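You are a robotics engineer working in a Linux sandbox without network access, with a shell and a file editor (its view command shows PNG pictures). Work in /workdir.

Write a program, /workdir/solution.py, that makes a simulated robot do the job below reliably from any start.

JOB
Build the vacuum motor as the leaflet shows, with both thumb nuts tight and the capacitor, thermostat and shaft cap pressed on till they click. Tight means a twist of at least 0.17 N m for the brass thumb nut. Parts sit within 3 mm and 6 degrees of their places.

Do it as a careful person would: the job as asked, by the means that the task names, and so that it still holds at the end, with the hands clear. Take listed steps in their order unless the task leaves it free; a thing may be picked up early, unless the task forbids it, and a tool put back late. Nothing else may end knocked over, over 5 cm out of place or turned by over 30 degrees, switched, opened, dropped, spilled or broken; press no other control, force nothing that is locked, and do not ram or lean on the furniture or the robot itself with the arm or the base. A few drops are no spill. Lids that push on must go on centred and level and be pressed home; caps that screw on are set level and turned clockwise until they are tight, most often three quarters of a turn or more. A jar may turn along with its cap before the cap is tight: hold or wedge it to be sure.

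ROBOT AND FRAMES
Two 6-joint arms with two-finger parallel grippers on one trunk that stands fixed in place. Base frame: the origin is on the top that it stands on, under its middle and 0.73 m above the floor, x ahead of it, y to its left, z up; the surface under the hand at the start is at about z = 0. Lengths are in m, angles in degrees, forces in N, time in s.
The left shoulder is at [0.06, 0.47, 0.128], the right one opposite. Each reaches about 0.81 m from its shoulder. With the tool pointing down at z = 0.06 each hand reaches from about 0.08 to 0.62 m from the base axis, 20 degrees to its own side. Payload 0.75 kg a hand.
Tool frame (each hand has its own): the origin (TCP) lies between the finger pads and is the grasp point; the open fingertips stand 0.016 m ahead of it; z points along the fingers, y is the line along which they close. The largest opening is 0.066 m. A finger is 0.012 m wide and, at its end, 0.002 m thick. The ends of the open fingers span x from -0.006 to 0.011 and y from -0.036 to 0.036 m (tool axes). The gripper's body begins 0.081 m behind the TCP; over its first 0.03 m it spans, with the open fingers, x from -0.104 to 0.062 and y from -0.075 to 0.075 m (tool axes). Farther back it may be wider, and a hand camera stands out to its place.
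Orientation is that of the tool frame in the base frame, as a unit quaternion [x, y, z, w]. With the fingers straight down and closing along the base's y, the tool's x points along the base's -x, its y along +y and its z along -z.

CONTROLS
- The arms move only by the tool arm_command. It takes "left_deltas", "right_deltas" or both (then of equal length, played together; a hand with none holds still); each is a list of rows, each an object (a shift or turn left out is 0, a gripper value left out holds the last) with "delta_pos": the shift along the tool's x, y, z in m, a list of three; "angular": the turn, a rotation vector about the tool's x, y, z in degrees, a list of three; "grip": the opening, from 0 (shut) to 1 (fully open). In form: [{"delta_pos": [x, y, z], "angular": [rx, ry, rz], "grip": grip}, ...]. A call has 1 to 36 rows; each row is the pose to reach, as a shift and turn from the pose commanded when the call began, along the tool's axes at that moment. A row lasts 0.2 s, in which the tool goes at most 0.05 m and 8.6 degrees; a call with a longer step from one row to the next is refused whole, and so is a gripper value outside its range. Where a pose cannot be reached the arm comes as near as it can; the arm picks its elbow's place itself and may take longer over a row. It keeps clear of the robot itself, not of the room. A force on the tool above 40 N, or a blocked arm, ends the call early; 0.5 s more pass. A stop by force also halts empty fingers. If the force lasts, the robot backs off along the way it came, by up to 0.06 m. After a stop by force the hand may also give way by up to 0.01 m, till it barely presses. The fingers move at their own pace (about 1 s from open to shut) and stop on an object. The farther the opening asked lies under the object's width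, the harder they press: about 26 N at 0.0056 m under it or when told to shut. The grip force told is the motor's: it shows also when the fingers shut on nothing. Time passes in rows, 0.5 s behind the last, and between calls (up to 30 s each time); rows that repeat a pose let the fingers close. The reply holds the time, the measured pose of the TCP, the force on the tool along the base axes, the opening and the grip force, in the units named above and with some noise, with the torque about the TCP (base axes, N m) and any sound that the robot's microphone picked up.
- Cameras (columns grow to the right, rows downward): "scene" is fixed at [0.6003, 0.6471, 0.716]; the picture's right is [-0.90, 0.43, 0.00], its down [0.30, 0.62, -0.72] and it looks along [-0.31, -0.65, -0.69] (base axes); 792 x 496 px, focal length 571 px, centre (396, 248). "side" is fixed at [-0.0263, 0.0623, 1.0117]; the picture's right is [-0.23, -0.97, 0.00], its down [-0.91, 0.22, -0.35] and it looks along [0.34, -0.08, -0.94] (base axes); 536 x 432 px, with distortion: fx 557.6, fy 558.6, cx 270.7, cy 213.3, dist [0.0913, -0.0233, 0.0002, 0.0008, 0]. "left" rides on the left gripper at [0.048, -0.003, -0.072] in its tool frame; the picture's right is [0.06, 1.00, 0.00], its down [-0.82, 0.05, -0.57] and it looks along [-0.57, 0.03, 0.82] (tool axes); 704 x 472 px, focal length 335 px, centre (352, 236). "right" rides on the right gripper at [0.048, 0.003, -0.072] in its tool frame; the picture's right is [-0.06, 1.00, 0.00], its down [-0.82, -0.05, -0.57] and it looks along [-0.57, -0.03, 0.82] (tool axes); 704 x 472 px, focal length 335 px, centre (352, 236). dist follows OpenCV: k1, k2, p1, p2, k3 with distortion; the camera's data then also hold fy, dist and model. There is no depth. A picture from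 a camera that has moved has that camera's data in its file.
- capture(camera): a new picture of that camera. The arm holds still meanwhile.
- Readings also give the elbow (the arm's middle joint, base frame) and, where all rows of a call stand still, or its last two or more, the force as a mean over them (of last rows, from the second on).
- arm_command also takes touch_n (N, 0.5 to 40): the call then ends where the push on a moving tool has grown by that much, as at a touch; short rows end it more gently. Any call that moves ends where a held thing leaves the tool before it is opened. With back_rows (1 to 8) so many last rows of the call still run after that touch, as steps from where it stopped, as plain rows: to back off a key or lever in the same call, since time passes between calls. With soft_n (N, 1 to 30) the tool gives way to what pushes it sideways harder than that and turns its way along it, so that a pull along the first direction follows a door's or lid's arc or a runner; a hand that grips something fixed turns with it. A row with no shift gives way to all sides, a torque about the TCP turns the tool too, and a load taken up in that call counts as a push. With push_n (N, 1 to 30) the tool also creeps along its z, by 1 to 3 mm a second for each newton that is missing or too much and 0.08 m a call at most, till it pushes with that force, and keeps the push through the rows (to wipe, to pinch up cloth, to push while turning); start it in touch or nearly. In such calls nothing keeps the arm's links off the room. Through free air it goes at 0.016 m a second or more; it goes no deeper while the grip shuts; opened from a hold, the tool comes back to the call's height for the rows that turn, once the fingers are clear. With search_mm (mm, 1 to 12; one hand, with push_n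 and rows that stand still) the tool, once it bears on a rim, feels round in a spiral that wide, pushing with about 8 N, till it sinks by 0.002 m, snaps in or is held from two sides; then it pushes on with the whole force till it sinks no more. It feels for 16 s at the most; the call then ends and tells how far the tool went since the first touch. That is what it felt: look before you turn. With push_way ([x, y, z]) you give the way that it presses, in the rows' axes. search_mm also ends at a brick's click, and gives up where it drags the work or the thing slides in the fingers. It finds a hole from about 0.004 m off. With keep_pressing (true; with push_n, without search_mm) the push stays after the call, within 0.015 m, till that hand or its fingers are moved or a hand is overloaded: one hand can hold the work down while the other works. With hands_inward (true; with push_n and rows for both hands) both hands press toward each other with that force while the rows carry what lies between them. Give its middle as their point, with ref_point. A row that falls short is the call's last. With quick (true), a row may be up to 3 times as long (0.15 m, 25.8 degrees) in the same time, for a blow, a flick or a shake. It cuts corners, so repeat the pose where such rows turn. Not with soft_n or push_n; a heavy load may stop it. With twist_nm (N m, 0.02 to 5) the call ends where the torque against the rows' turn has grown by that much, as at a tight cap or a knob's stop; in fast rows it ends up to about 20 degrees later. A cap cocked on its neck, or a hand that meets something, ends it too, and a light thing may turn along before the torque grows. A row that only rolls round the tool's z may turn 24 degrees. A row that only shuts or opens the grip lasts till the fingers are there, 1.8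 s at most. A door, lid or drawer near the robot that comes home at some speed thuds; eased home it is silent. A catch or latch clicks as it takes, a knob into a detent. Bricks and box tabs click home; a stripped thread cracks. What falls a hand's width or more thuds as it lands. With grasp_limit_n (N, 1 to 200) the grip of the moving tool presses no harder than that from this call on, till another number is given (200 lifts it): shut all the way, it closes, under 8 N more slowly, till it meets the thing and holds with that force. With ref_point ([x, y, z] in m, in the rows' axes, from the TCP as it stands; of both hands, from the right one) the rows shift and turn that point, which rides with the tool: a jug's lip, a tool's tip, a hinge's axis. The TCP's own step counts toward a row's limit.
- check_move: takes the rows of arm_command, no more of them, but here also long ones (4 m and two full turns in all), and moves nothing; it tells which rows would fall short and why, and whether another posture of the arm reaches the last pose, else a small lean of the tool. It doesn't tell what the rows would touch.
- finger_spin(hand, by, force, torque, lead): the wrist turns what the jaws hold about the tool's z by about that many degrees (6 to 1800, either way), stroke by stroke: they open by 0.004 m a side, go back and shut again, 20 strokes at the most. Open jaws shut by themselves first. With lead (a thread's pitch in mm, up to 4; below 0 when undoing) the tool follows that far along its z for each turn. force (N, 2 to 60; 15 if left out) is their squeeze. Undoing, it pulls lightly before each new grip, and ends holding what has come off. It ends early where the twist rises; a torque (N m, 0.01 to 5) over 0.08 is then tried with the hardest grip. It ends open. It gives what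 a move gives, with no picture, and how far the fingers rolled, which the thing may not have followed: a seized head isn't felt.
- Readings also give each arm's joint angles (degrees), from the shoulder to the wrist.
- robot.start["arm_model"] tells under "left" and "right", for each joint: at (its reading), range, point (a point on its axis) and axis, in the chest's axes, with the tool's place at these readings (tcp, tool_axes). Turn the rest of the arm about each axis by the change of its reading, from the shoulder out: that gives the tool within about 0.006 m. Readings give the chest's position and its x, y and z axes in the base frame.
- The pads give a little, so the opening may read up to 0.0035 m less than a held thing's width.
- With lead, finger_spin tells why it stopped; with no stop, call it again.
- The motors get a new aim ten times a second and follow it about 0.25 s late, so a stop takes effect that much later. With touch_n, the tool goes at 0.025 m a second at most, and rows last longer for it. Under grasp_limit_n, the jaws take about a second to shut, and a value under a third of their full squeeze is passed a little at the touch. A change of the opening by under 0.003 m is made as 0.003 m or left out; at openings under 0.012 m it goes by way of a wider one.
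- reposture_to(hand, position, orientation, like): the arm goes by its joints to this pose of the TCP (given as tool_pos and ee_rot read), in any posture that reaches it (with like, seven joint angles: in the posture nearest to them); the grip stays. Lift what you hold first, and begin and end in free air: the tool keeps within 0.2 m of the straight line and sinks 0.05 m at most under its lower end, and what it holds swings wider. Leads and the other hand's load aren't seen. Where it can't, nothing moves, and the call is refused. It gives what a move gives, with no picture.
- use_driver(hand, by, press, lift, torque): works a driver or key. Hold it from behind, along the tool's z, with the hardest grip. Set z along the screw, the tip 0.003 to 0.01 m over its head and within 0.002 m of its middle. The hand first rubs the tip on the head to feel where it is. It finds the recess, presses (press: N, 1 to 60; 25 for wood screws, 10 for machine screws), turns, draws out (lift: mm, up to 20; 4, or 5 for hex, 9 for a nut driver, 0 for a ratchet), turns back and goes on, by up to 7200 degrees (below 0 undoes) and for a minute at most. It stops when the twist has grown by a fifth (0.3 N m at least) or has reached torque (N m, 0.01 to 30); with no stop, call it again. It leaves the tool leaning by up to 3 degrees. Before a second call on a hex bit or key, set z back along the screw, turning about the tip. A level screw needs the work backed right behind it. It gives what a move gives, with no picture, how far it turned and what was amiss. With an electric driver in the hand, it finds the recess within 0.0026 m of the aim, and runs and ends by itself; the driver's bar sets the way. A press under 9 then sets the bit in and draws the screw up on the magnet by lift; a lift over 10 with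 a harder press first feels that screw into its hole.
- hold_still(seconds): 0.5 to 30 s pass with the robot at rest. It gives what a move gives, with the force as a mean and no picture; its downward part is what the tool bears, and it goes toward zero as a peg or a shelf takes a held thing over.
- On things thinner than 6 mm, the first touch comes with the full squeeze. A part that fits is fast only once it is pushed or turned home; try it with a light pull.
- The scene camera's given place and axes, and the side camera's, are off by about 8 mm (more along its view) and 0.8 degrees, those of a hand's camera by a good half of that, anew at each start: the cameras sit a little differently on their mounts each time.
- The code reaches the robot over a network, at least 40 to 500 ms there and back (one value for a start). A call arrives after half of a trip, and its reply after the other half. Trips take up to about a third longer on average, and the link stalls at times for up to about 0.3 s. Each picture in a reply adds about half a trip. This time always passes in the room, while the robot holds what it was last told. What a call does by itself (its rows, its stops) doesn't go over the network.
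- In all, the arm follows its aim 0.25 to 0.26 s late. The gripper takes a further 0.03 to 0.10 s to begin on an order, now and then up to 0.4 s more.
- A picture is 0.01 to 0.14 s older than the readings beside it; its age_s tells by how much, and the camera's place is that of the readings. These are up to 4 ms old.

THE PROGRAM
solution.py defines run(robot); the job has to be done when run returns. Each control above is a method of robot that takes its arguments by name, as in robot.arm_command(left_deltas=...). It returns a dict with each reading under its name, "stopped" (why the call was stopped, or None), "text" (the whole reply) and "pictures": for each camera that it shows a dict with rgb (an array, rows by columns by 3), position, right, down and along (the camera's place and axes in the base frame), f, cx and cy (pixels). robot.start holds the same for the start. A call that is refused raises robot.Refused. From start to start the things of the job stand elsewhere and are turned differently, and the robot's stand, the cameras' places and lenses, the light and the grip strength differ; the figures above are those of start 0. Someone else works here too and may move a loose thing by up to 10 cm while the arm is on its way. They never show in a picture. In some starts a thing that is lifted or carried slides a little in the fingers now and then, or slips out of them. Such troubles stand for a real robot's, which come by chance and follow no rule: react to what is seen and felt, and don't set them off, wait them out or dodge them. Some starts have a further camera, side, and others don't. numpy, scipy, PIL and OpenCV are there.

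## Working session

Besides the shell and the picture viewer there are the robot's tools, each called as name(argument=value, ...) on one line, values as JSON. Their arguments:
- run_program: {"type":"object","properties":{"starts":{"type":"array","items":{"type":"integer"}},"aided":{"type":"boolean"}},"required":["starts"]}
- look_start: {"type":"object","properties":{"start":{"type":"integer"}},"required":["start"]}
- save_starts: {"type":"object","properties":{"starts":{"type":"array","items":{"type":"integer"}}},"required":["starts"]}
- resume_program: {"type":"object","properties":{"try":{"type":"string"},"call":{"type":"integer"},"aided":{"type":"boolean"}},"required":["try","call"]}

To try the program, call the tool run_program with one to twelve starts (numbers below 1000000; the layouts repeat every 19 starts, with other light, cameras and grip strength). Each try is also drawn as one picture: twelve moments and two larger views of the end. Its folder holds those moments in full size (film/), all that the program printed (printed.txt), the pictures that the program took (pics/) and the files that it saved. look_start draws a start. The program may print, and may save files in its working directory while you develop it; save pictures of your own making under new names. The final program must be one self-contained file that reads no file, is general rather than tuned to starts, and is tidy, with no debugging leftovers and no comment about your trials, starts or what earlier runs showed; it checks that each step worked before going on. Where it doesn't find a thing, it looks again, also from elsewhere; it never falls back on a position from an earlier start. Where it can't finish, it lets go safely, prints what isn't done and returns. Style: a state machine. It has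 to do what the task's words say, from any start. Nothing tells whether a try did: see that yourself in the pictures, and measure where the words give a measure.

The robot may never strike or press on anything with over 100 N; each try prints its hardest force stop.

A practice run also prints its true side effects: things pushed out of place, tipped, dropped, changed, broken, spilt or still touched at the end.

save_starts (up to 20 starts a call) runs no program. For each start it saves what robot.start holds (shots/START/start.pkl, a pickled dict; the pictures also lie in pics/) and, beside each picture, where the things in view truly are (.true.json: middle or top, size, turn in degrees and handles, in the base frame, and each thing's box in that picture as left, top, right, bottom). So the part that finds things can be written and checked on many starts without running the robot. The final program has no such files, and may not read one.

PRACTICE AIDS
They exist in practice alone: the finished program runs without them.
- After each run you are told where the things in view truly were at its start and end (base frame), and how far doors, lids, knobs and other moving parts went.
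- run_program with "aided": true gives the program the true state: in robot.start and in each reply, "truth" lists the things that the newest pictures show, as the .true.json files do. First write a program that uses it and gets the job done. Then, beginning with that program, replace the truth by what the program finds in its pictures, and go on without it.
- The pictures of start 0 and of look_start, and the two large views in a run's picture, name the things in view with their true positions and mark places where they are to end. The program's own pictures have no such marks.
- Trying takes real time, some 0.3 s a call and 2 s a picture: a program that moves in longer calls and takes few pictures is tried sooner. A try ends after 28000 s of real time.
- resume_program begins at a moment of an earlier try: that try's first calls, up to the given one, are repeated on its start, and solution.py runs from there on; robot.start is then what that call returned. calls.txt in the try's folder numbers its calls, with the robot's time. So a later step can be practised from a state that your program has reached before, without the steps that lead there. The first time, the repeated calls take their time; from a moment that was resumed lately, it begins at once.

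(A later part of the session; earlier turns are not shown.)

```bash
cd /workdir && wc -l src/* && cat src/90_job.py
```

```text
    91 src/10_geom.py
   232 src/20_shape.py
    69 src/30_parts.py
    71 src/35_kinds.py
   222 src/40_see.py
   320 src/50_arm.py
   261 src/60_scene.py
   342 src/65_spot.py
   173 src/70_plan.py
    46 src/75_steps.py
   230 src/80_track.py
   483 src/90_job.py
  2540 total


# ---------------------------------------------------------------- the job

SURVEY = [(0.24, 0.42, 0.22, -10), (0.37, 0.40, 0.22, -5), (0.37, 0.22, 0.235, 3), (0.33, 0.07, 0.235, 7),
          (0.22, 0.05, 0.235, 0), (0.12, 0.07, 0.23, 0), (0.11, 0.24, 0.22, -5), (0.24, 0.24, 0.225, -10)]
FRINGE = [(0.10, 0.11, 0.24, -28), (0.10, 0.24, 0.24, -28)]
HOUSING_VIEWS = [(0.28, 12, 0, 0), (0.25, 22, 0, 85), (0.25, 28, 50, 0), (0.34, 42, 0, 0), (0.25, 28, -50, 0),
                 (0.25, 22, 0, -85), (0.23, 32, 0, -150)]
ATTEMPTS, MOST_PECKS = 10, 18


class Job:
    """The state machine: each state is a method that returns the next one. Trouble in any state leads to recover."""

    def __init__(self, robot):
        self.robot = robot
        self.arms = [Arm(robot, name) for name in ("left", "right")]
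        self.scene = Scene(self.arms)
        self.todo, self.doubts, self.troubles, self.twists = list(STEPS), [], [], []
        self.thing = self.goal = self.move = self.carry = self.seat = self.sweep = None
        self.gates, self.pictures = [], []
        self.released = self.snug = self.tight = False
        self.tours = self.moves = self.pecks = self.turned = self.tugs = 0

    def run(self, state):
        while state:
            try:
                state = state()
            except (Trouble, self.robot.Refused) as trouble:
                self.troubles.append(str(trouble))
                state = self.recover if len(self.troubles) < ATTEMPTS + 3 else self.report

    @property
    def step(self):
        return self.todo[0]

    # ------------------------------------------------------------ going and looking

    def go(self, arm, tool, opening=OPENING):
        """Takes a hand, with what it holds, through free air to a pose; returns False if there is no way."""
        carry = self.carry if self.carry and self.carry.arm is arm else None
        legs = self.scene.route(arm, tool, arm.width if carry else opening, carry and (carry.kind.shape, carry.held))
        for leg in legs or ():
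            if leg is legs[-1] and not carry and abs(arm.width - opening) > 0.003:
                arm.grip(opening)
            if leg:
                arm.follow(leg, 0.03 if carry else 0.04)
        return legs is not None

    def park(self, arm):
        home = pose(tool_axes(0, 0), (0.25, arm.side * 0.42, 0.25))
        if np.linalg.norm(gap(arm.tool, home)[:3]) > 0.03 and not self.go(arm, home):
            arm.glide(arm.within_reach(shift(z=0.03) @ arm.tool), pace=0.015)
            if not self.go(arm, home):
                raise Trouble("there is no way to the arm's resting place")

    def view(self, arm, tools):
        """A picture from the first of the poses that the hand can get to, or None."""
        obstacles = self.scene.obstacles()
        for tool in tools:
            free = arm.reaches(tool) and min(self.scene.clearance(arm, tool, OPENING, obstacles)) > 0.02
            if free and self.go(arm, tool):
                return arm.look()
        return None

    def tour(self, arm):
        """Pictures of the arm's half of the bench; no two tours take them from the same places."""
        aside = 0.03 * about(Z, 137.5 * self.tours)[:, 0] * (self.tours > 0)
        turned = 20 * math.sin(2 * self.tours)
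        pictures = []
        for x, y, z, lean in SURVEY + FRINGE * (self.tours > 0):
            tools = [pose(tool_axes(lean, turned), aside + (x, arm.side * y, z + up)) for up in (0, 0.025, 0.05)]
            pictures.append(self.view(arm, tools))
        return [picture for picture in pictures if picture]

    def take_stock(self, pictures):
        """Finds the loose parts in pictures; returns whether all are there."""
        stock = {kind: sum(step.kind is kind for step in self.todo) if kind.grips else 1 for kind in KINDS.values()}
        self.scene.things = [Thing(seen.kind, seen.frame, seen.slant) for seen in spot(pictures, self.scene, stock)]
        return sum(bool(thing.kind.grips) for thing in self.scene.things) == len(self.todo)

    def side_view(self, arm, thing, others):
        """Keeps a picture of a thing from a new side; returns whether there was a way to take it."""
        scene, known = self.scene, [thing.centre - picture.camera[:3, 3] for picture in self.pictures + others]
        cloud = apply(thing.frame, thing.kind.shape.cloud[::9])
        picture = self.view(arm, lookout(scene, arm, cloud, scene.bodies(), scene.obstacles(), known)[:6])
        self.pictures += [picture] if picture else []
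        return picture is not None

    def update(self, found):
        self.scene.things.remove(self.thing)
        self.thing = Thing(found.kind, found.frame, found.slant, found.mark)
        self.scene.things.append(self.thing)

    def examine(self, last):
        """The part as the close pictures show it; its exact place is taken from the last that has all of it in view."""
        scene, thing, pictures = self.scene, self.thing, self.pictures + last
        seen = spot(pictures, scene, {thing.kind: 1}, thing)
        clearest = seen and max((last or pictures)[::-1], key=lambda picture: min(share_in_view(picture, seen[0]), 0.9))
        found = seen and sharpened(seen[0], with_odds(clearest, scene))
        if not found or found.quality < 0.3:
            raise Trouble("the part is not where it was")
        found.lead = seen[0].lead
        if thing.kind.shape is CAPACITOR:
            known = thing.mark * (thing.frame[:3, 2] @ found.frame[:3, 2])
            found.mark = known + sum(print_on_top(each, scene, found) for each in pictures)
            if found.mark < 0:
                found.frame, found.mark = found.frame @ thing.kind.over, -found.mark
        return found

    def watch(self):
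        """Looks at the held part and its goal with both hands; returns by how much that changed their offset."""
        scene, carry, before = self.scene, self.carry, self.carry.offset
        carry.drift(0.3)
        own, other = carry.arm.look(), scene.other(carry.arm).look()
        if scene.pushed(other, hand_at(inverse(other.camera) @ carry.arm.tool, carry.arm.width)):
            carry.spot = scene.housing @ carry.place
            carry.drift(3)
        carry.check(own)
        shown = carry.watch(own), carry.watch(other)
        if not any(shown):
            raise Trouble("the motor is not where it was")
        if not shown[0] and carry.mates:
            carry.glimpse(own)
        return np.linalg.norm((carry.offset - before)[:2, 3])

    def let_go(self, opening, rise):
        arm, self.carry = self.carry.arm, None
        arm.relax()
        arm.grip(opening)
        arm.glide(arm.within_reach(shift(z=rise) @ arm.tool), pace=0.015)

    def lay(self, site, frame):
        """Leaves the held part on the bench."""
        carry, arm = self.carry, self.carry.arm
        if not self.go(arm, shift(z=0.035) @ carry.tool_for(frame, carry.grasp.frame)):
            raise Trouble("there is no way to the part's resting place")
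        with contextlib.suppress(Trouble):
            carry.check(arm.look())
        tool = carry.tool_for(frame)
        tool = shift(z=max(-0.002 - self.scene.headroom(apply(tool, np.vstack(hand_corners(arm.width)))), 0)) @ tool
        with contextlib.suppress(Trouble):
            arm.glide(shift(z=0.008) @ tool, pace=0.01)
            arm.glide(shift(z=-0.004) @ tool, pace=0.004, free=False)
        self.thing, self.pictures = Thing(carry.kind, carry.part, mark=self.thing.mark), []
        self.scene.things.append(self.thing)
        self.let_go(site.opening(carry.grasp), site.rise)

    # ------------------------------------------------------------ states: finding

    def survey(self):
        """Looks over the bench with both hands, and learns the arms' errors from views of the housing."""
        scene, overview, close_ups = self.scene, [], []
        for arm in self.arms[::-1]:
            arm.jump(pose(tool_axes(10, -arm.side * 30), (0.28, arm.side * 0.3, 0.27)))
            self.park(arm)
        for arm in self.arms:
            pictures = self.tour(arm)
            arm.find_fingers(pictures)
            overview += pictures
            deck = find_deck(overview, scene) if scene.housing is None else apply(scene.housing, DECK * MM * Z)
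            for distance, lean, aside, roll in HOUSING_VIEWS:
                axes = tool_axes(lean, heading(deck - arm.shoulder) + arm.side * aside, arm.side * roll)
                picture = self.view(arm, [viewpoint(arm, deck, distance, axes)])
                if picture:
                    close_ups.append(picture)
                    if scene.housing is None:
                        scene.put_housing(sight_housing(picture, scene, deck))
            self.park(arm)
        self.tours += 1
        if scene.calibrate([copy.copy(picture) for picture in close_ups]) < 6:
            self.scene = Scene(self.arms)
            raise Trouble("the housing was not found")
        scene.mat = find_mat(overview)
        return self.choose if self.take_stock(overview) else self.search

    def search(self):
        """Looks over the bench anew, a second time from other places if a part is missing."""
        pictures = []
        for _ in range(2):
            for arm in self.arms:
                pictures += self.tour(arm)
                self.park(arm)
            self.tours += 1
            self.scene.find_motor(pictures)
            if self.take_stock(pictures):
                break
        kind = self.step.kind
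        loose = sum(thing.kind is kind for thing in self.scene.things)
        if self.released and loose < sum(step.kind is kind for step in self.todo):
            if self.step.ending == "screw" and not self.tight:
                return self.revisit
            self.doubts.append(f"the {kind.name} was fitted, but not seen in its place afterwards")
            return self.tick_off
        self.released = False
        return self.choose

    # ------------------------------------------------------------ states: fetching

    def choose(self):
        """Picks the part for the next step."""
        goal = apply(self.scene.housing @ self.step.place, np.zeros(3))
        things = [thing for thing in self.scene.things if thing.kind is self.step.kind]
        if not things:
            raise Trouble("the part was not found")
        self.thing = min(things, key=lambda thing: np.linalg.norm(thing.centre - goal))
        self.pictures, self.moves, self.turned, self.tugs, self.snug, self.tight = [], 0, 0, 0, False, False
        return self.plan

    def plan(self):
        """Plans the part's next move: to the motor, or to a place where it can be taken with a better grasp."""
        self.goal, self.moves = self.step.site(self.scene, self.thing), self.moves + 1
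        self.move = next_move(self.scene, self.thing, self.goal, 0.4 * self.moves)
        if self.move is None and self.pictures or self.moves > 10:
            raise Trouble("no grasp was found")
        return self.approach if self.move else self.study

    def study(self):
        """Looks from two sides at a part that seems to lie so that it cannot be taken."""
        arm = min(self.arms, key=lambda arm: np.linalg.norm(self.thing.centre - arm.shoulder))
        self.park(self.scene.other(arm))
        if not any([self.side_view(arm, self.thing, []) for _ in range(2)]):
            raise Trouble("there is no way to the part")
        self.update(self.examine([]))
        return self.plan

    def approach(self):
        """Looks at the part from near by and from over it, and from the sides while its pose is in doubt."""
        scene, move, thing, arm = self.scene, self.move, self.thing, self.move.arm
        self.park(scene.other(arm))
        over = shift(z=move.source.rise) @ move.start @ move.grasp.frame
        tools = [viewpoint(arm, thing.centre, away + thing.kind.shape.radius, over[:3, :3]) for away in (0.15, 0.2)]
        near = self.view(arm, tools)
        if not self.go(arm, over):
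            raise Trouble("there is no way to the part")
        last = [picture for picture in (near, arm.look()) if picture]
        found = self.examine(last)
        while len(self.pictures) < 3:
            sure = found.lead >= 0.15 and (self.pictures or alike(found, thing)) and found.marked
            if sure or not self.side_view(arm, found, last):
                break
            found = self.examine(last)
        self.update(found)
        start = thing.kind.nearest_twin(found.frame, move.start)
        if np.linalg.norm(found.centre - thing.centre) > 0.008 or np.linalg.norm(gap(start, move.start)[3:]) > 0.12:
            return self.plan
        if np.linalg.norm(gap(arm.tool, over)[:3]) > 0.02 and not self.go(arm, over):
            raise Trouble("there is no way to the part")
        move.start = start
        return self.grasp

    def grasp(self):
        """Takes the part, lifts it and looks how it sits in the fingers."""
        move, arm = self.move, self.move.arm
        tool = move.start @ move.grasp.frame
        up = unit(Z - tool[2, 1] * tool[:3, 1])
        arm.glide(shift(*up * 0.025) @ tool, grip=move.source.opening(move.grasp))
        arm.glide(shift(*up * 0.008) @ tool, pace=0.008)
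        arm.glide(tool, pace=0.005, free=False)
        arm.relax()
        arm.grip(0)
        self.scene.things.remove(self.thing)
        self.carry, arm.burden = Carry(self.scene, move), self.thing.kind.weight
        self.carry.held[:3, 3] += (apply(inverse(arm.tool) @ tool, TIP) - TIP) * [1, 0, 1]
        arm.glide(shift(z=0.035) @ tool, pace=0.01)
        self.carry.check(arm.look())
        return self.bring if move.target is self.goal else self.put_down

    def put_down(self):
        """Leaves the part where it can be taken with a better grasp."""
        self.lay(self.move.target, self.move.end)
        return self.plan

    # ------------------------------------------------------------ states: fitting

    def bring(self):
        """Holds the part over its place, and the other hand's camera beside it."""
        scene, move, carry, step = self.scene, self.move, self.carry, self.step
        arm, helper = move.arm, scene.other(move.arm)
        self.seat, self.gates, self.pecks = shift(z=-step.drop) @ inverse(scene.housing) @ move.end, list(step.gates), 0
        height, mates = self.gates[0]
        carry.aim_at(shift(z=height) @ self.seat, mates)
        if not self.go(arm, shift(z=HOVER) @ carry.tool_for(carry.goal, move.grasp.frame)):
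            raise Trouble("there is no way to the motor")
        lowest = shift(z=-HOVER - height) @ arm.tool
        load = apply(carry.part, carry.kind.shape.cloud)
        obstacles = np.vstack([scene.obstacles(), arm.cloud(), arm.cloud(lowest), load])
        target = apply(carry.goal, post(0, 0, 0.008, 0.002, 0.015))
        views = lookout(scene, helper, target, hand_at(arm.tool, move.grasp.width) + scene.bodies(), obstacles,
                        [target.mean(0) - (arm.tool @ arm.mount)[:3, 3]])
        for tool in views[:8]:
            if self.go(helper, tool):
                break
        return self.insert

    def insert(self):
        """Takes the part through its next gate; where it meets a rim, tries places round about."""
        carry, arm = self.carry, self.carry.arm
        height, mates = self.gates[0]
        carry.aim_at(shift(z=height) @ self.seat, mates)
        self.watch()
        for _ in range(4):
            arm.glide(carry.tool_at(0.010), pace=0.008)
            if self.watch() < 0.0015:
                break
        for attempt in range(MOST_PECKS - self.pecks):
            aside = 0.0005 * math.sqrt(attempt) * about(Z, 137.5 * self.pecks)[:2, 0]
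            arm.glide(carry.tool_at(0.004, aside), pace=0.004)
            if carry.sink(-0.004, aside, 0.0018) or carry.bottomed:
                del self.gates[0]
                return self.insert if self.gates else self.lower
            self.pecks += 1
            arm.glide(carry.tool_at(0.010, aside), pace=0.008, free=False)
            if attempt % 3 == 2:
                carry.aim_at(carry.place, mates if attempt % 2 else [])
                self.watch()
        raise Trouble("the part does not go in")

    def lower(self):
        """Takes the part down to its seat, or a nut to the start of its thread."""
        carry, arm, step = self.carry, self.carry.arm, self.step
        aside, slack = carry.offset[:2, 3], 0.006 if step.ending == "click" else 0.005
        bottom = -THREAD_START - 0.002 if step.ending == "screw" else step.drop - step.gates[-1][0] - 0.002
        for attempt in range(6):
            stages = np.arange(bottom, carry.offset[2, 3] - 0.004, 0.015)[:0:-1]
            if all(carry.sink(stage, aside, 0.004) for stage in stages) and carry.sink(bottom, aside, slack):
                return {"rest": self.release, "click": self.click, "screw": self.make_room}[step.ending]
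            if carry.offset[2, 3] > -0.007:
                self.gates, self.pecks = step.gates[-1:], self.pecks + 3
                arm.glide(carry.tool_at(0.010, aside), pace=0.008, free=False)
                return self.insert
            aside = aside / 2 + 0.001 * about(Z, 137.5 * attempt)[:2, 0]
            arm.glide(carry.tool_at(min(carry.offset[2, 3] + 0.006, -0.005), aside), pace=0.004, free=False)
            self.watch()
        raise Trouble("the part sticks on its way down")

    def click(self):
        """Presses harder and harder until the part is heard to click."""
        carry, arm = self.carry, self.carry.arm
        for force in (12, 17, 22, 27, 32, 36):
            if not arm.clicked:
                arm.press(carry.tool_at(-self.step.gates[-1][0], carry.offset[:2, 3]), force)
        if not arm.clicked:
            raise Trouble("the part does not click")
        return self.release

    def make_room(self):
        """Takes the other hand out of the reach of the one that is going to turn."""
        self.park(self.scene.other(self.carry.arm))
        return self.centre

    def centre(self):
        """Sets the open hand round the nut, with the wrist's axis on that of the stud."""
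        carry, arm = self.carry, self.carry.arm
        arm.relax()
        self.released = True
        arm.grip(carry.grasp.width + ELBOWROOM)
        for attempt in range(5):
            carry.drift(1)
            if not carry.watch(arm.look()):
                raise Trouble("the motor is not where it was")
            tool = shift(z=-0.001) @ carry.coaxial()
            miss = gap(arm.tool @ shift(*TIP), tool @ shift(*TIP))
            centred = np.linalg.norm(miss[:2]) < 0.002 and abs(miss[2]) < 0.004 and np.linalg.norm(miss[3:]) < 0.03
            if centred or attempt == 4:
                break
            arm.glide(tool, pace=0.003)
            arm.relax()
        self.sweep = carry.sweep(carry.grasp.width + ELBOWROOM)
        if np.ptp(self.sweep) < 20:
            raise Trouble("there is no room to turn the nut")
        return self.tighten if self.snug else self.screw

    def screw(self):
        """Runs the nut down by some sweeps of the wrist; towards the end in short steps, to feel when it is snug."""
        start, end = self.sweep
        if self.turned > MOST_TURNING:
            raise Trouble("the nut does not get tight")
        for _ in range(3):
            self.carry.take_nut(start)
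            count = math.ceil((end - start) / 14) if self.turned > FREE_TURNING else 1
            for roll in np.linspace(start, end, count + 1)[1:]:
                self.turned += (end - start) / count
                self.snug = self.carry.arm.wring(roll) > SNUG_TWIST
                if self.snug:
                    return self.centre
        return self.centre

    def tighten(self):
        """Tugs at the snug nut in small steps, till the twist is full or the pads have slid over a rib of its knurl."""
        start, last, most = self.sweep.mean() - 18, 0, 0
        self.carry.take_nut(start)
        for roll in start + np.arange(3, 37, 3):
            twist = self.carry.arm.wring(roll)
            last, most = twist, max(most, (last + twist) / 2)
            if most > TIGHT_TWISTS[self.tugs]:
                break
        else:
            self.turned, self.snug = self.turned + 36, most > SNUG_TWIST
            self.tugs += int(self.snug)
            if self.tugs < len(TIGHT_TWISTS):
                return self.centre
            self.doubts.append("a thumb nut is as tight as the fingers can turn it, which may be too little")
        self.tight = True
        self.twists.append(most)
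        return self.release

    def revisit(self):
        """Takes the hand back to a nut that is on its stud but not tight."""
        scene, move = self.scene, self.move
        if not self.go(move.arm, shift(z=0.03) @ scene.housing @ self.seat @ move.grasp.frame, move.grasp.width + 0.01):
            raise Trouble("there is no way to the nut")
        self.carry, self.turned = Carry(scene, move), min(self.turned, FREE_TURNING + 1)
        self.carry.aim_at(shift(z=self.step.gates[0][0]) @ self.seat, [])
        return self.centre

    def release(self):
        self.released = True
        self.let_go(self.goal.opening(self.move.grasp), self.goal.rise)
        return self.inspect

    def inspect(self):
        """Checks that the part sits in its place, from further places if it is not seen at once."""
        scene, shape, arm = self.scene, self.step.kind.shape, self.move.arm
        if any([scene.shows(each.look(), shape, self.seat) for each in self.arms]):
            return self.tick_off
        self.park(scene.other(arm))
        target = apply(scene.housing @ self.seat, shape.cloud[::9])
        views = lookout(scene, arm, target, scene.bodies(), scene.obstacles())
        for first in (0, 6, 12):
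            picture = self.view(arm, views[first:first + 6])
            if picture and scene.shows(picture, shape, self.seat):
                return self.tick_off
        raise Trouble("the part is not seen in its place")

    def tick_off(self):
        self.scene.built.append((self.todo.pop(0).kind.shape, self.seat))
        self.scene.failed.clear()
        self.troubles, self.released = [], False
        for arm in self.arms:
            arm.sounds.clear()
        return self.choose if self.todo else self.retire

    # ------------------------------------------------------------ states: mending and ending

    def recover(self):
        """Gets the hands out of the work, lays back what is held, and starts the step afresh with a new look."""
        carry, move = self.carry, self.move
        if move:
            self.scene.failed.append((move.arm, move.grasp))
        if carry and (self.released or not carry.holds or len(self.troubles) > ATTEMPTS):
            self.let_go(min(carry.grasp.width + 0.008, OPENING), carry.way_up(self.step) + 0.03)
        elif carry:
            carry.arm.glide(shift(z=carry.way_up(self.step)) @ carry.arm.tool, pace=0.008, free=False)
            self.park(self.scene.other(carry.arm))
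            self.lay(move.source, move.start)
        for arm in self.arms:
            self.park(arm)
            arm.jump(arm.tool)
            arm.sounds.clear()
        if len(self.troubles) >= ATTEMPTS or not self.todo:
            return self.report
        return self.survey if self.scene.housing is None else self.search

    def retire(self):
        for arm in self.arms:
            self.park(arm)
        return self.report

    def report(self):
        if self.todo:
            print(f"Stopped, since {self.troubles[-1]}. Not fitted: {', '.join(step.kind.name for step in self.todo)}.")
        else:
            twists = " and ".join(f"{twist:.2f}" for twist in self.twists)
            print(f"The motor is built; the thumb nuts took {twists} N m.")
        for doubt in self.doubts:
            print(f"Not confirmed: {doubt}.")


def run(robot):
    job = Job(robot)
    job.run(job.survey)
```

```bash
cd /workdir && cat src/60_scene.py src/35_kinds.py
```

```text
# ---------------------------------------------------------------- what is known of the bench

MAT_TOP, BESIDE_MAT = 0.012, 0.31
SURE_FIT = 0.56
MOTOR_PEAKS = np.array([(-STUD, 0, 160), (0, 0, 194), (STUD, 0, 160)]) * MM
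SIGHT = unit(np.array([-0.24, 0, 1]))
BEST_SIGHT = np.array([0, -0.2, 1])


def thinned(points, spacing):
    return points[np.unique(np.round(points / spacing).astype(np.int64) @ [1, 1 << 12, 1 << 24], return_index=True)[1]]


class Scene:
    """The things, the growing motor and the arms' errors, which are estimated with the housing's place."""

    def __init__(self, arms):
        self.arms = arms
        self.things, self.failed = [], []
        self.built = [(shape, np.eye(4)) for shape in [HOUSING] + RODS]
        self.housing = None
        self.mat = np.array([[0.15, -0.45], [0.50, 0.45]])
        self.place = np.zeros(3)
        self.doubt = np.diag(np.r_[Arm.ERROR_SPREAD, Arm.ERROR_SPREAD, 30, 30, 10] ** 2)
        self.fixtures = [post(0, 0, 0.025, 0, 0.45), post(0, 0, 0.055, 0, 0.025)] + [
            post(*arm.shoulder[:2], radius, low, high) for arm in arms
            for radius, low, high in ((0.115, 0, 0.024), (0.075, 0.024, 0.17))]
        self.keep_out = [post(*arm.shoulder[:2], 0.116, 0.024, 0.21) for arm in arms] + [post(0, 0, 0.06, 0.024, 0.45)]

    @staticmethod
    def housing_at(place):
        return pose(about(Z, place[2]), (place[0] * MM, place[1] * MM, MAT_TOP))

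    def other(self, arm):
        return self.arms[arm is self.arms[0]]

    def put_housing(self, frame, doubt=(30, 30, 10)):
        self.housing = frame
        self.place = np.r_[frame[:2, 3] / MM, heading(frame[:3, 0])]
        self.doubt[-3:], self.doubt[:, -3:] = 0, 0
        self.doubt[-3:, -3:] = np.diag(np.square(doubt))

    def find_housing(self, picture, stir=0.0, least=0.5, learn=True, **options):
        """Fits the motor in a picture, given how many millimetres it may have moved, and learns from the fit."""
        arm, size = picture.arm, len(Arm.ERROR_SPREAD)
        first = self.arms.index(arm) * size
        state = np.r_[self.arms[0].errors, self.arms[1].errors, self.place]

        def predict(change):
            values = state + change
            camera = arm.tool_at(picture.joints, values[first:first + size]) @ arm.mount
            return inverse(camera) @ self.housing_at(values[-3:])

        doubt = self.doubt + np.diag(np.r_[np.zeros(2 * size), stir, stir, stir] ** 2)
        noise = variance(0.4, 0.2)
        found, change, doubt = fit_and_learn(picture, self.built, predict, doubt, lambda _: noise, **options)
        if found.score < least or found.shown < 0.2:
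            return None
        if learn:
            self.arms[0].errors, self.arms[1].errors, self.place = np.split(state + change, [size, 2 * size])
            self.doubt, self.housing = doubt, self.housing_at(self.place)
        return found

    def pushed(self, picture, screens):
        """Whether a picture shows the motor away from where it stood; if so, its new place is taken."""
        stayed = self.find_housing(picture, stir=1, least=0, learn=False, tries=6, screens=screens)
        score = stayed.score if stayed else 0
        if score >= SURE_FIT:
            return False
        least = max(score + 0.08, 0.52)
        return bool(self.find_housing(picture, stir=12, least=least, slide=60, tries=36, screens=screens))

    def find_motor(self, pictures):
        """Finds the motor again in pictures of the bench: where it stood, or else pushed and turned."""
        def facing(place):
            return sorted(pictures, key=lambda each: angle_between(apply(inverse(each.camera), place), BEST_SIGHT))

        before, centre, guesses = self.housing, apply(self.housing, DECK * MM * Z), []
        if any([self.find_housing(each, stir, slide=20, tries=18) for stir, each in zip((5, 1, 1), facing(centre))]):
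            return
        for place, yaw in itertools.product((centre, find_deck(pictures, self)), range(-64, 65, 8)):
            picture = facing(place)[0]
            to_camera, frame = inverse(picture.camera), pose(about(Z, yaw) @ before[:3, :3], (*place[:2], MAT_TOP))
            prior = certainty(10, (1, 1, 4), to_camera[:3, :3])
            found = fit(picture, self.built, to_camera @ frame, prior, slide=60, tries=3)
            guesses.append((found.score * min(found.shown, 0.5), picture.camera @ found.frame))
        self.put_housing(max(guesses, key=lambda guess: guess[0])[1], (10, 10, 4))
        if not self.calibrate(facing(apply(self.housing, DECK * MM * Z))[:4]):
            self.put_housing(before)

    def shows(self, picture, shape, seat):
        """Whether a picture shows a part at its seat on the motor."""
        screens = [(shape, inverse(picture.camera) @ self.housing @ seat)]
        motor = (self.find_housing(picture, stir=2, least=0.42, tries=9, screens=screens)
                 or self.find_housing(picture, stir=8, slide=45, tries=36))
        if motor is None:
            return False
        expected, screens = motor.frame @ seat, [(member, motor.frame @ place) for member, place in self.built]
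        found = fit(picture, [(shape, np.eye(4))], expected, certainty(1.2, 1.5), screens, tries=9)
        miss = np.linalg.norm(apply(found.frame, shape.centre) - apply(expected, shape.centre))
        return found.score > 0.5 and found.shown > 0.4 and miss < 0.003

    def calibrate(self, pictures):
        """Learns from the clearest pictures first; returns in how many the housing was found."""
        fits = [(self.find_housing(picture, slide=60, tries=45, learn=False), picture) for picture in pictures]
        ranked = sorted((pair for pair in fits if pair[0]), key=lambda pair: -pair[0].score)
        return sum(bool(self.find_housing(picture, slide=60, tries=45, least=0.58)) for _, picture in ranked)

    def ground(self, points, margin=0.0):
        """The height of the table or the mat under the points."""
        flat = np.asarray(points)[..., :2]
        return MAT_TOP * ((flat > self.mat[0] - margin) & (flat < self.mat[1] + margin)).all(-1)

    def sunk(self, points):
        """How deep the deepest of the points lies in the mat."""
        return np.c_[points[:, :2] - self.mat[0], self.mat[1] - points[:, :2], MAT_TOP - points[:, 2]].min(1).max()

    def bodies(self):
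        return [(shape, self.housing @ place) for shape, place in self.built]

    def obstacles(self, ignore=()):
        clouds = [apply(thing.frame, thing.kind.shape.cloud) for thing in self.things if thing not in ignore]
        motor = [apply(self.housing @ place, shape.cloud) for shape, place in self.built if self.housing is not None]
        return thinned(np.vstack(clouds + motor + self.fixtures + self.keep_out), 0.003)

    def headroom(self, points):
        """How far points stay above the bench, within its width and short of the leaflet that leans behind the mat."""
        (x, y, z), ((_, right), (far, left)) = points.T, self.mat
        above, within = z - self.ground(points, 0.003), BESIDE_MAT + np.minimum(left - y, y - right)
        return np.min([above, within, (far + 0.015 - x) * 0.88 + z * 0.47])

    def clearance(self, arm, tool, opening, obstacles, load=None):
        """How near the room comes to the fingers, and to the gripper's body, the forearm or a (shape, pose) load."""
        fingers, body = hand_distances(obstacles, tool, opening)
        finger_corners, body_corners = hand_corners(opening)
        fingers = min(fingers, self.headroom(apply(tool, finger_corners)) + 0.002)
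        body = min(body, self.headroom(apply(tool, body_corners)))
        if self.housing is not None:
            body = min(body, arm.forearm_distance(tool, apply(self.housing, MOTOR_PEAKS)))
        if load:
            shape, frame = load[0], tool @ load[1]
            outside = abs((obstacles - frame[:3, 3]) @ frame[:3, :3] - shape.centre) - (shape.box[1] - shape.centre)
            body = min(body, outside.T.max(0).min(), self.headroom(apply(frame, shape.cloud)))
        return fingers, body

    def way_out(self, arm, tool, opening, obstacles, load=None):
        """Joint readings along a straight way from a tight place into free air, or None."""
        tight = min(self.clearance(arm, tool, opening, obstacles, load))
        if tight > 0.02:
            return []
        slanting = [unit(up * Z + about(Z, side)[:, 0]) for up in (1, 0.2) for side in range(0, 360, 45)]
        for way in [Z, -tool[:3, 2]] + slanting:
            tools = np.array([shift(*way * length) @ tool for length in np.arange(0.012, 0.2, 0.012)])
            spare = arm.spare(arm.backward(tools))
            for count, each in enumerate(tools):
                room = min(self.clearance(arm, each, opening, obstacles, load))
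                if spare[count] < 0 or room < max(tight - 0.0015, min(0.7 * tight, 0.01)):
                    break
                if room > 0.024:
                    return [arm.joints_for(passed) for passed in tools[:count + 1]]
        return None

    def route(self, arm, goal, opening, load=None):
        """Three legs of joint readings that lead to a tool pose clear of everything, or None.

        The first leads out into free air and the last, for which the fingers take the opening, from there to the pose.
        """
        obstacles, checked = np.vstack([self.obstacles(), self.other(arm).cloud()]), {}

        def room_at(tool, width=arm.width):
            return min(self.clearance(arm, tool, width, obstacles, load))

        out = self.way_out(arm, arm.tool, arm.width, obstacles, load) or []
        into = (self.way_out(arm, goal, opening, obstacles, load) or [])[::-1] + [arm.joints_for(goal)]
        start, end = ([arm.joints] + out)[-1], into[0]
        nooks = [(tool[:3, 3], room_at(tool)) for tool in map(arm.tool_at, (start, end))]
        if min(nooks[1][1], room_at(arm.tool_at(end), opening)) < 0.002:
            return None

        def clear(joints):
            tool = arm.tool_at(joints)
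            needed = min(room - 0.002 + 0.08 * np.linalg.norm(tool[:3, 3] - place) for place, room in nooks)
            return room_at(tool) > min(needed, 0.017)

        def free(a, b):
            key, count = (*a, *b), math.ceil(abs(b - a).max() / 1.5) + 1
            if key not in checked:
                shares = sorted(np.arange(1, count + 1) / count, key=lambda share: abs(share - 0.5))
                checked[key] = all(clear(a + share * (b - a)) for share in shares)
            return checked[key]

        def raised(joints, height):
            """Ways to begin a path: up by a height and, with a load, from there on with the fingers pointing down."""
            tool = arm.tool_at(joints)
            inward = unit((arm.shoulder - tool[:3, 3]) * [1, 1, 0])
            for back in (0, 0.02, 0.04, 0.07, 0.1):
                place = tool[:3, 3] + inward * back + Z * height
                higher = arm.joints_for(pose(tool[:3, :3], place))
                upright = arm.joints_for(pose(swing(tool[:3, 2], -Z) @ tool[:3, :3], place))
                if arm.spare(higher) > -2 and abs(higher - joints).max() < 60:
                    if load and arm.spare(upright) > -2 and tool[2, 2] > -0.9:
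                        return [[joints, higher], [joints, higher, upright]]
                    return [[joints, higher]]
            return []

        def middles(a, b):
            """Ways to join a path's ends: directly, by way of a high posture or, with a load, on a straight line."""
            if load:
                tools = arm.tool_at(np.linspace(a, b, 8))
                tools[:, :3, 3] = np.linspace(tools[0, :3, 3], tools[-1, :3, 3], 8)
                line = arm.joints_for(tools)
                if arm.spare(line).min() > -2 and abs(np.diff(line, axis=0)).max() < 60:
                    return [[], hubs, list(line[1:-1])]
            return [[], hubs]

        def toll(path):
            """The length of a path; with a load, the stretches that are high or near the bench's rim count more."""
            places = arm.tool_at(np.vstack([np.linspace(a, b, 6) for a, b in zip(path, path[1:])]))[:, :3, 3]
            weights = 1 + bool(load) * (10 * places[1:, 2] + 200 * np.maximum(0.14 - places[1:, 0], 0))
            return weights @ np.linalg.norm(np.diff(places, axis=0), axis=1)

        hubs = [np.r_[np.clip(joints[0], -70, 70), -22, 100, 0, 85, joints[5]] for joints in (start, end)]
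        ups, downs = ([[joints]] + [each for height in (0.03, 0.06, 0.11, 0.2) for each in raised(joints, height)]
                      for joints in (start, end))
        plain = [up + middle + down[::-1] for up in ups for down in downs for middle in middles(up[-1], down[-1])]
        plain.sort(key=toll)
        path = next((path for path in plain if all(map(free, path, path[1:]))), None) or groped(start, end, hubs, free)
        return path and (out, path[1:], into[1:])


def groped(start, end, hubs, free):
    """A path through joint space, or None: trees of free steps grow from both ends until they meet."""
    chance, trees, weights = np.random.default_rng(0), ([[start]], [[end]]), np.array([1, 1, 1, 0.5, 0.5, 0.3])

    def nearest(tree, joints):
        return tree[np.linalg.norm((np.array([branch[-1] for branch in tree]) - joints) * weights, axis=1).argmin()]

    for attempt in range(3000):
        side = attempt % 2
        middle = (start, end)[side] + chance.random() * (hubs[chance.integers(2)] - (start, end)[side])
        aim = np.clip(middle + chance.normal(size=6) * 12 / weights, Arm.LOWEST + 3, Arm.HIGHEST - 3)
        branch = nearest(trees[side], aim)
        way = aim - branch[-1]
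        joints = branch[-1] + way * min(1, chance.choice((3, 12)) / np.linalg.norm(way * weights))
        if free(branch[-1], joints):
            trees[side].append(branch + [joints])
            other = nearest(trees[1 - side], joints)
            if free(joints, other[-1]):
                steps, path = (branch + [joints] + other[::-1])[::1 - 2 * side], [start]
                while len(steps) > 1:
                    steps = steps[next((k for k in range(len(steps) - 1, 1, -1) if free(steps[0], steps[k])), 1):]
                    path.append(steps[0])
                return path
    return None


def viewpoint(arm, target, distance, axes, sight=SIGHT):
    """The tool pose that shows the target along a line of sight; the usual one passes just beyond the fingertips."""
    return pose(axes, target - axes @ (distance * sight + arm.mount[:3, 3]))


class Kind:
    """A sort of part.

    It looks the same after a turn by period about its z (0: by any angle) and, if it flips, upside down.
    It can rest with any of ups pointing up. keys are the paints that give it away.
    Each grip is the y and z of a place to pinch, the axis along which the fingers close, and the width there.
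    Its weight in newtons is given where the arm sags under it.
    """

    def __init__(self, name, shape, keys, ups, grips, period=0, flips=False, weight=0):
        self.name, self.shape, self.keys = name, shape, keys
        self.ups, self.grips, self.period, self.flips, self.weight = ups, grips, period, flips, weight
        self.over = shift(*shape.centre) @ pose(about(Y, 180)) @ shift(*-shape.centre)

    def postures(self, step):
        """For each way in which it can rest on a level top, rotations that cover its headings."""
        for up in self.ups:
            full = (self.period or step) if abs(up[2]) > 0.99 else 180 if self.flips and self.period < 360 else 360
            yield [about(Z, yaw) @ swing(up, Z) for yaw in np.arange(0, full, step)]

    @functools.lru_cache(maxsize=None)
    def twins(self, step=10):
        """The poses, in its own frame, in which it looks as it did."""
        turns = [pose(about(Z, angle)) for angle in np.arange(0, 360, self.period or step)]
        return np.array(turns + [twin @ self.over for twin in turns if self.flips])

    def nearest_twin(self, frame, other):
        """Of the poses that look like the frame, the one that is turned least from the other."""
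        twins = frame @ self.twins()
        twin = twins[np.argmax((twins[:, :3, :3] * other[:3, :3]).sum((1, 2)))]
        return twin if self.period else pose(swing(other[:3, 2], twin[:3, 2]) @ other[:3, :3], twin[:3, 3])

    def difference(self, a, b):
        """By how many degrees two of its poses differ visibly."""
        return math.degrees(np.linalg.norm(gap(self.nearest_twin(a, b), b)[3:]))


class Thing:
    """A loose part; slant tells by how many degrees it is propped up on the mat's edge, mark how sure its top is."""

    def __init__(self, kind, frame, slant=0, mark=0.0):
        self.kind, self.frame, self.slant, self.mark = kind, frame, slant, mark

    @property
    def centre(self):
        return apply(self.frame, self.kind.shape.centre)

    @property
    def marked(self):
        """Whether its top is known, which for the capacitor takes a look at its print."""
        return self.kind.shape is not CAPACITOR or self.mark > 0.04


KINDS = {kind.name: kind for kind in (
    Kind("thermostat", THERMOSTAT, ("black", "steel"), (Z, -Z, X), [(0, 18, Y, 15.6)]),
    Kind("capacitor", CAPACITOR, ("yellow",), (Z, X, Y),
         [(0, 19, Y, 12.5), (0, 19, X, 20), (0, 12, Z, 24), (0, 12, -Z, 24)], 180),
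    Kind("bearing", BEARING, ("red", "steel"), (Z, X), [(0, 10.5, Y, 26)], 0, True),
    Kind("steel spacer", SPACER, ("steel",), (Z, X), [(0, 23, Y, 16)], 0, True),
    Kind("field coil", COIL, ("copper",), (Z, Y), [(0, 22, Y, 55.4)], 180, True, 2.5),
    Kind("armature", ARMATURE, ("copper",), (X,), [(0, 91, Y, 22.3), (0, 55, Y, 35.6)], weight=2.5),
    Kind("brush plate", PLATE, ("brown",), (Z, -Z), [(33, 23, X, 24.2), (33, 23, -X, 24.2)], 180),
    Kind("brush", BRUSH, ("brass",), (Z, X), [(-9, 13, X, 16), (-9, 13, -X, 16), (-10.5, 9, Y, 37)], 360, True),
    Kind("nylon spacer", NYLON, ("white",), (Z, X), [(0, 12, Y, 16)], 0, True),
    Kind("end bracket", BRACKET, ("grey",), (Z, -Z), [(0, 9, Y, 53.4)], 180),
    Kind("thumb nut", NUT, ("brass",), (Z, -Z, X), [(0, 17, Y, 22)]),
    Kind("fan", FAN, ("white",), (Z, -Z), [(0, 20.5, Y, 19.2)], 45),
    Kind("shaft cap", CAP, ("red",), (Z, -Z, X), [(0, 10, Y, 17.2)]),
    Kind("stand", STAND, ("wood",), (Z,), []))}
```

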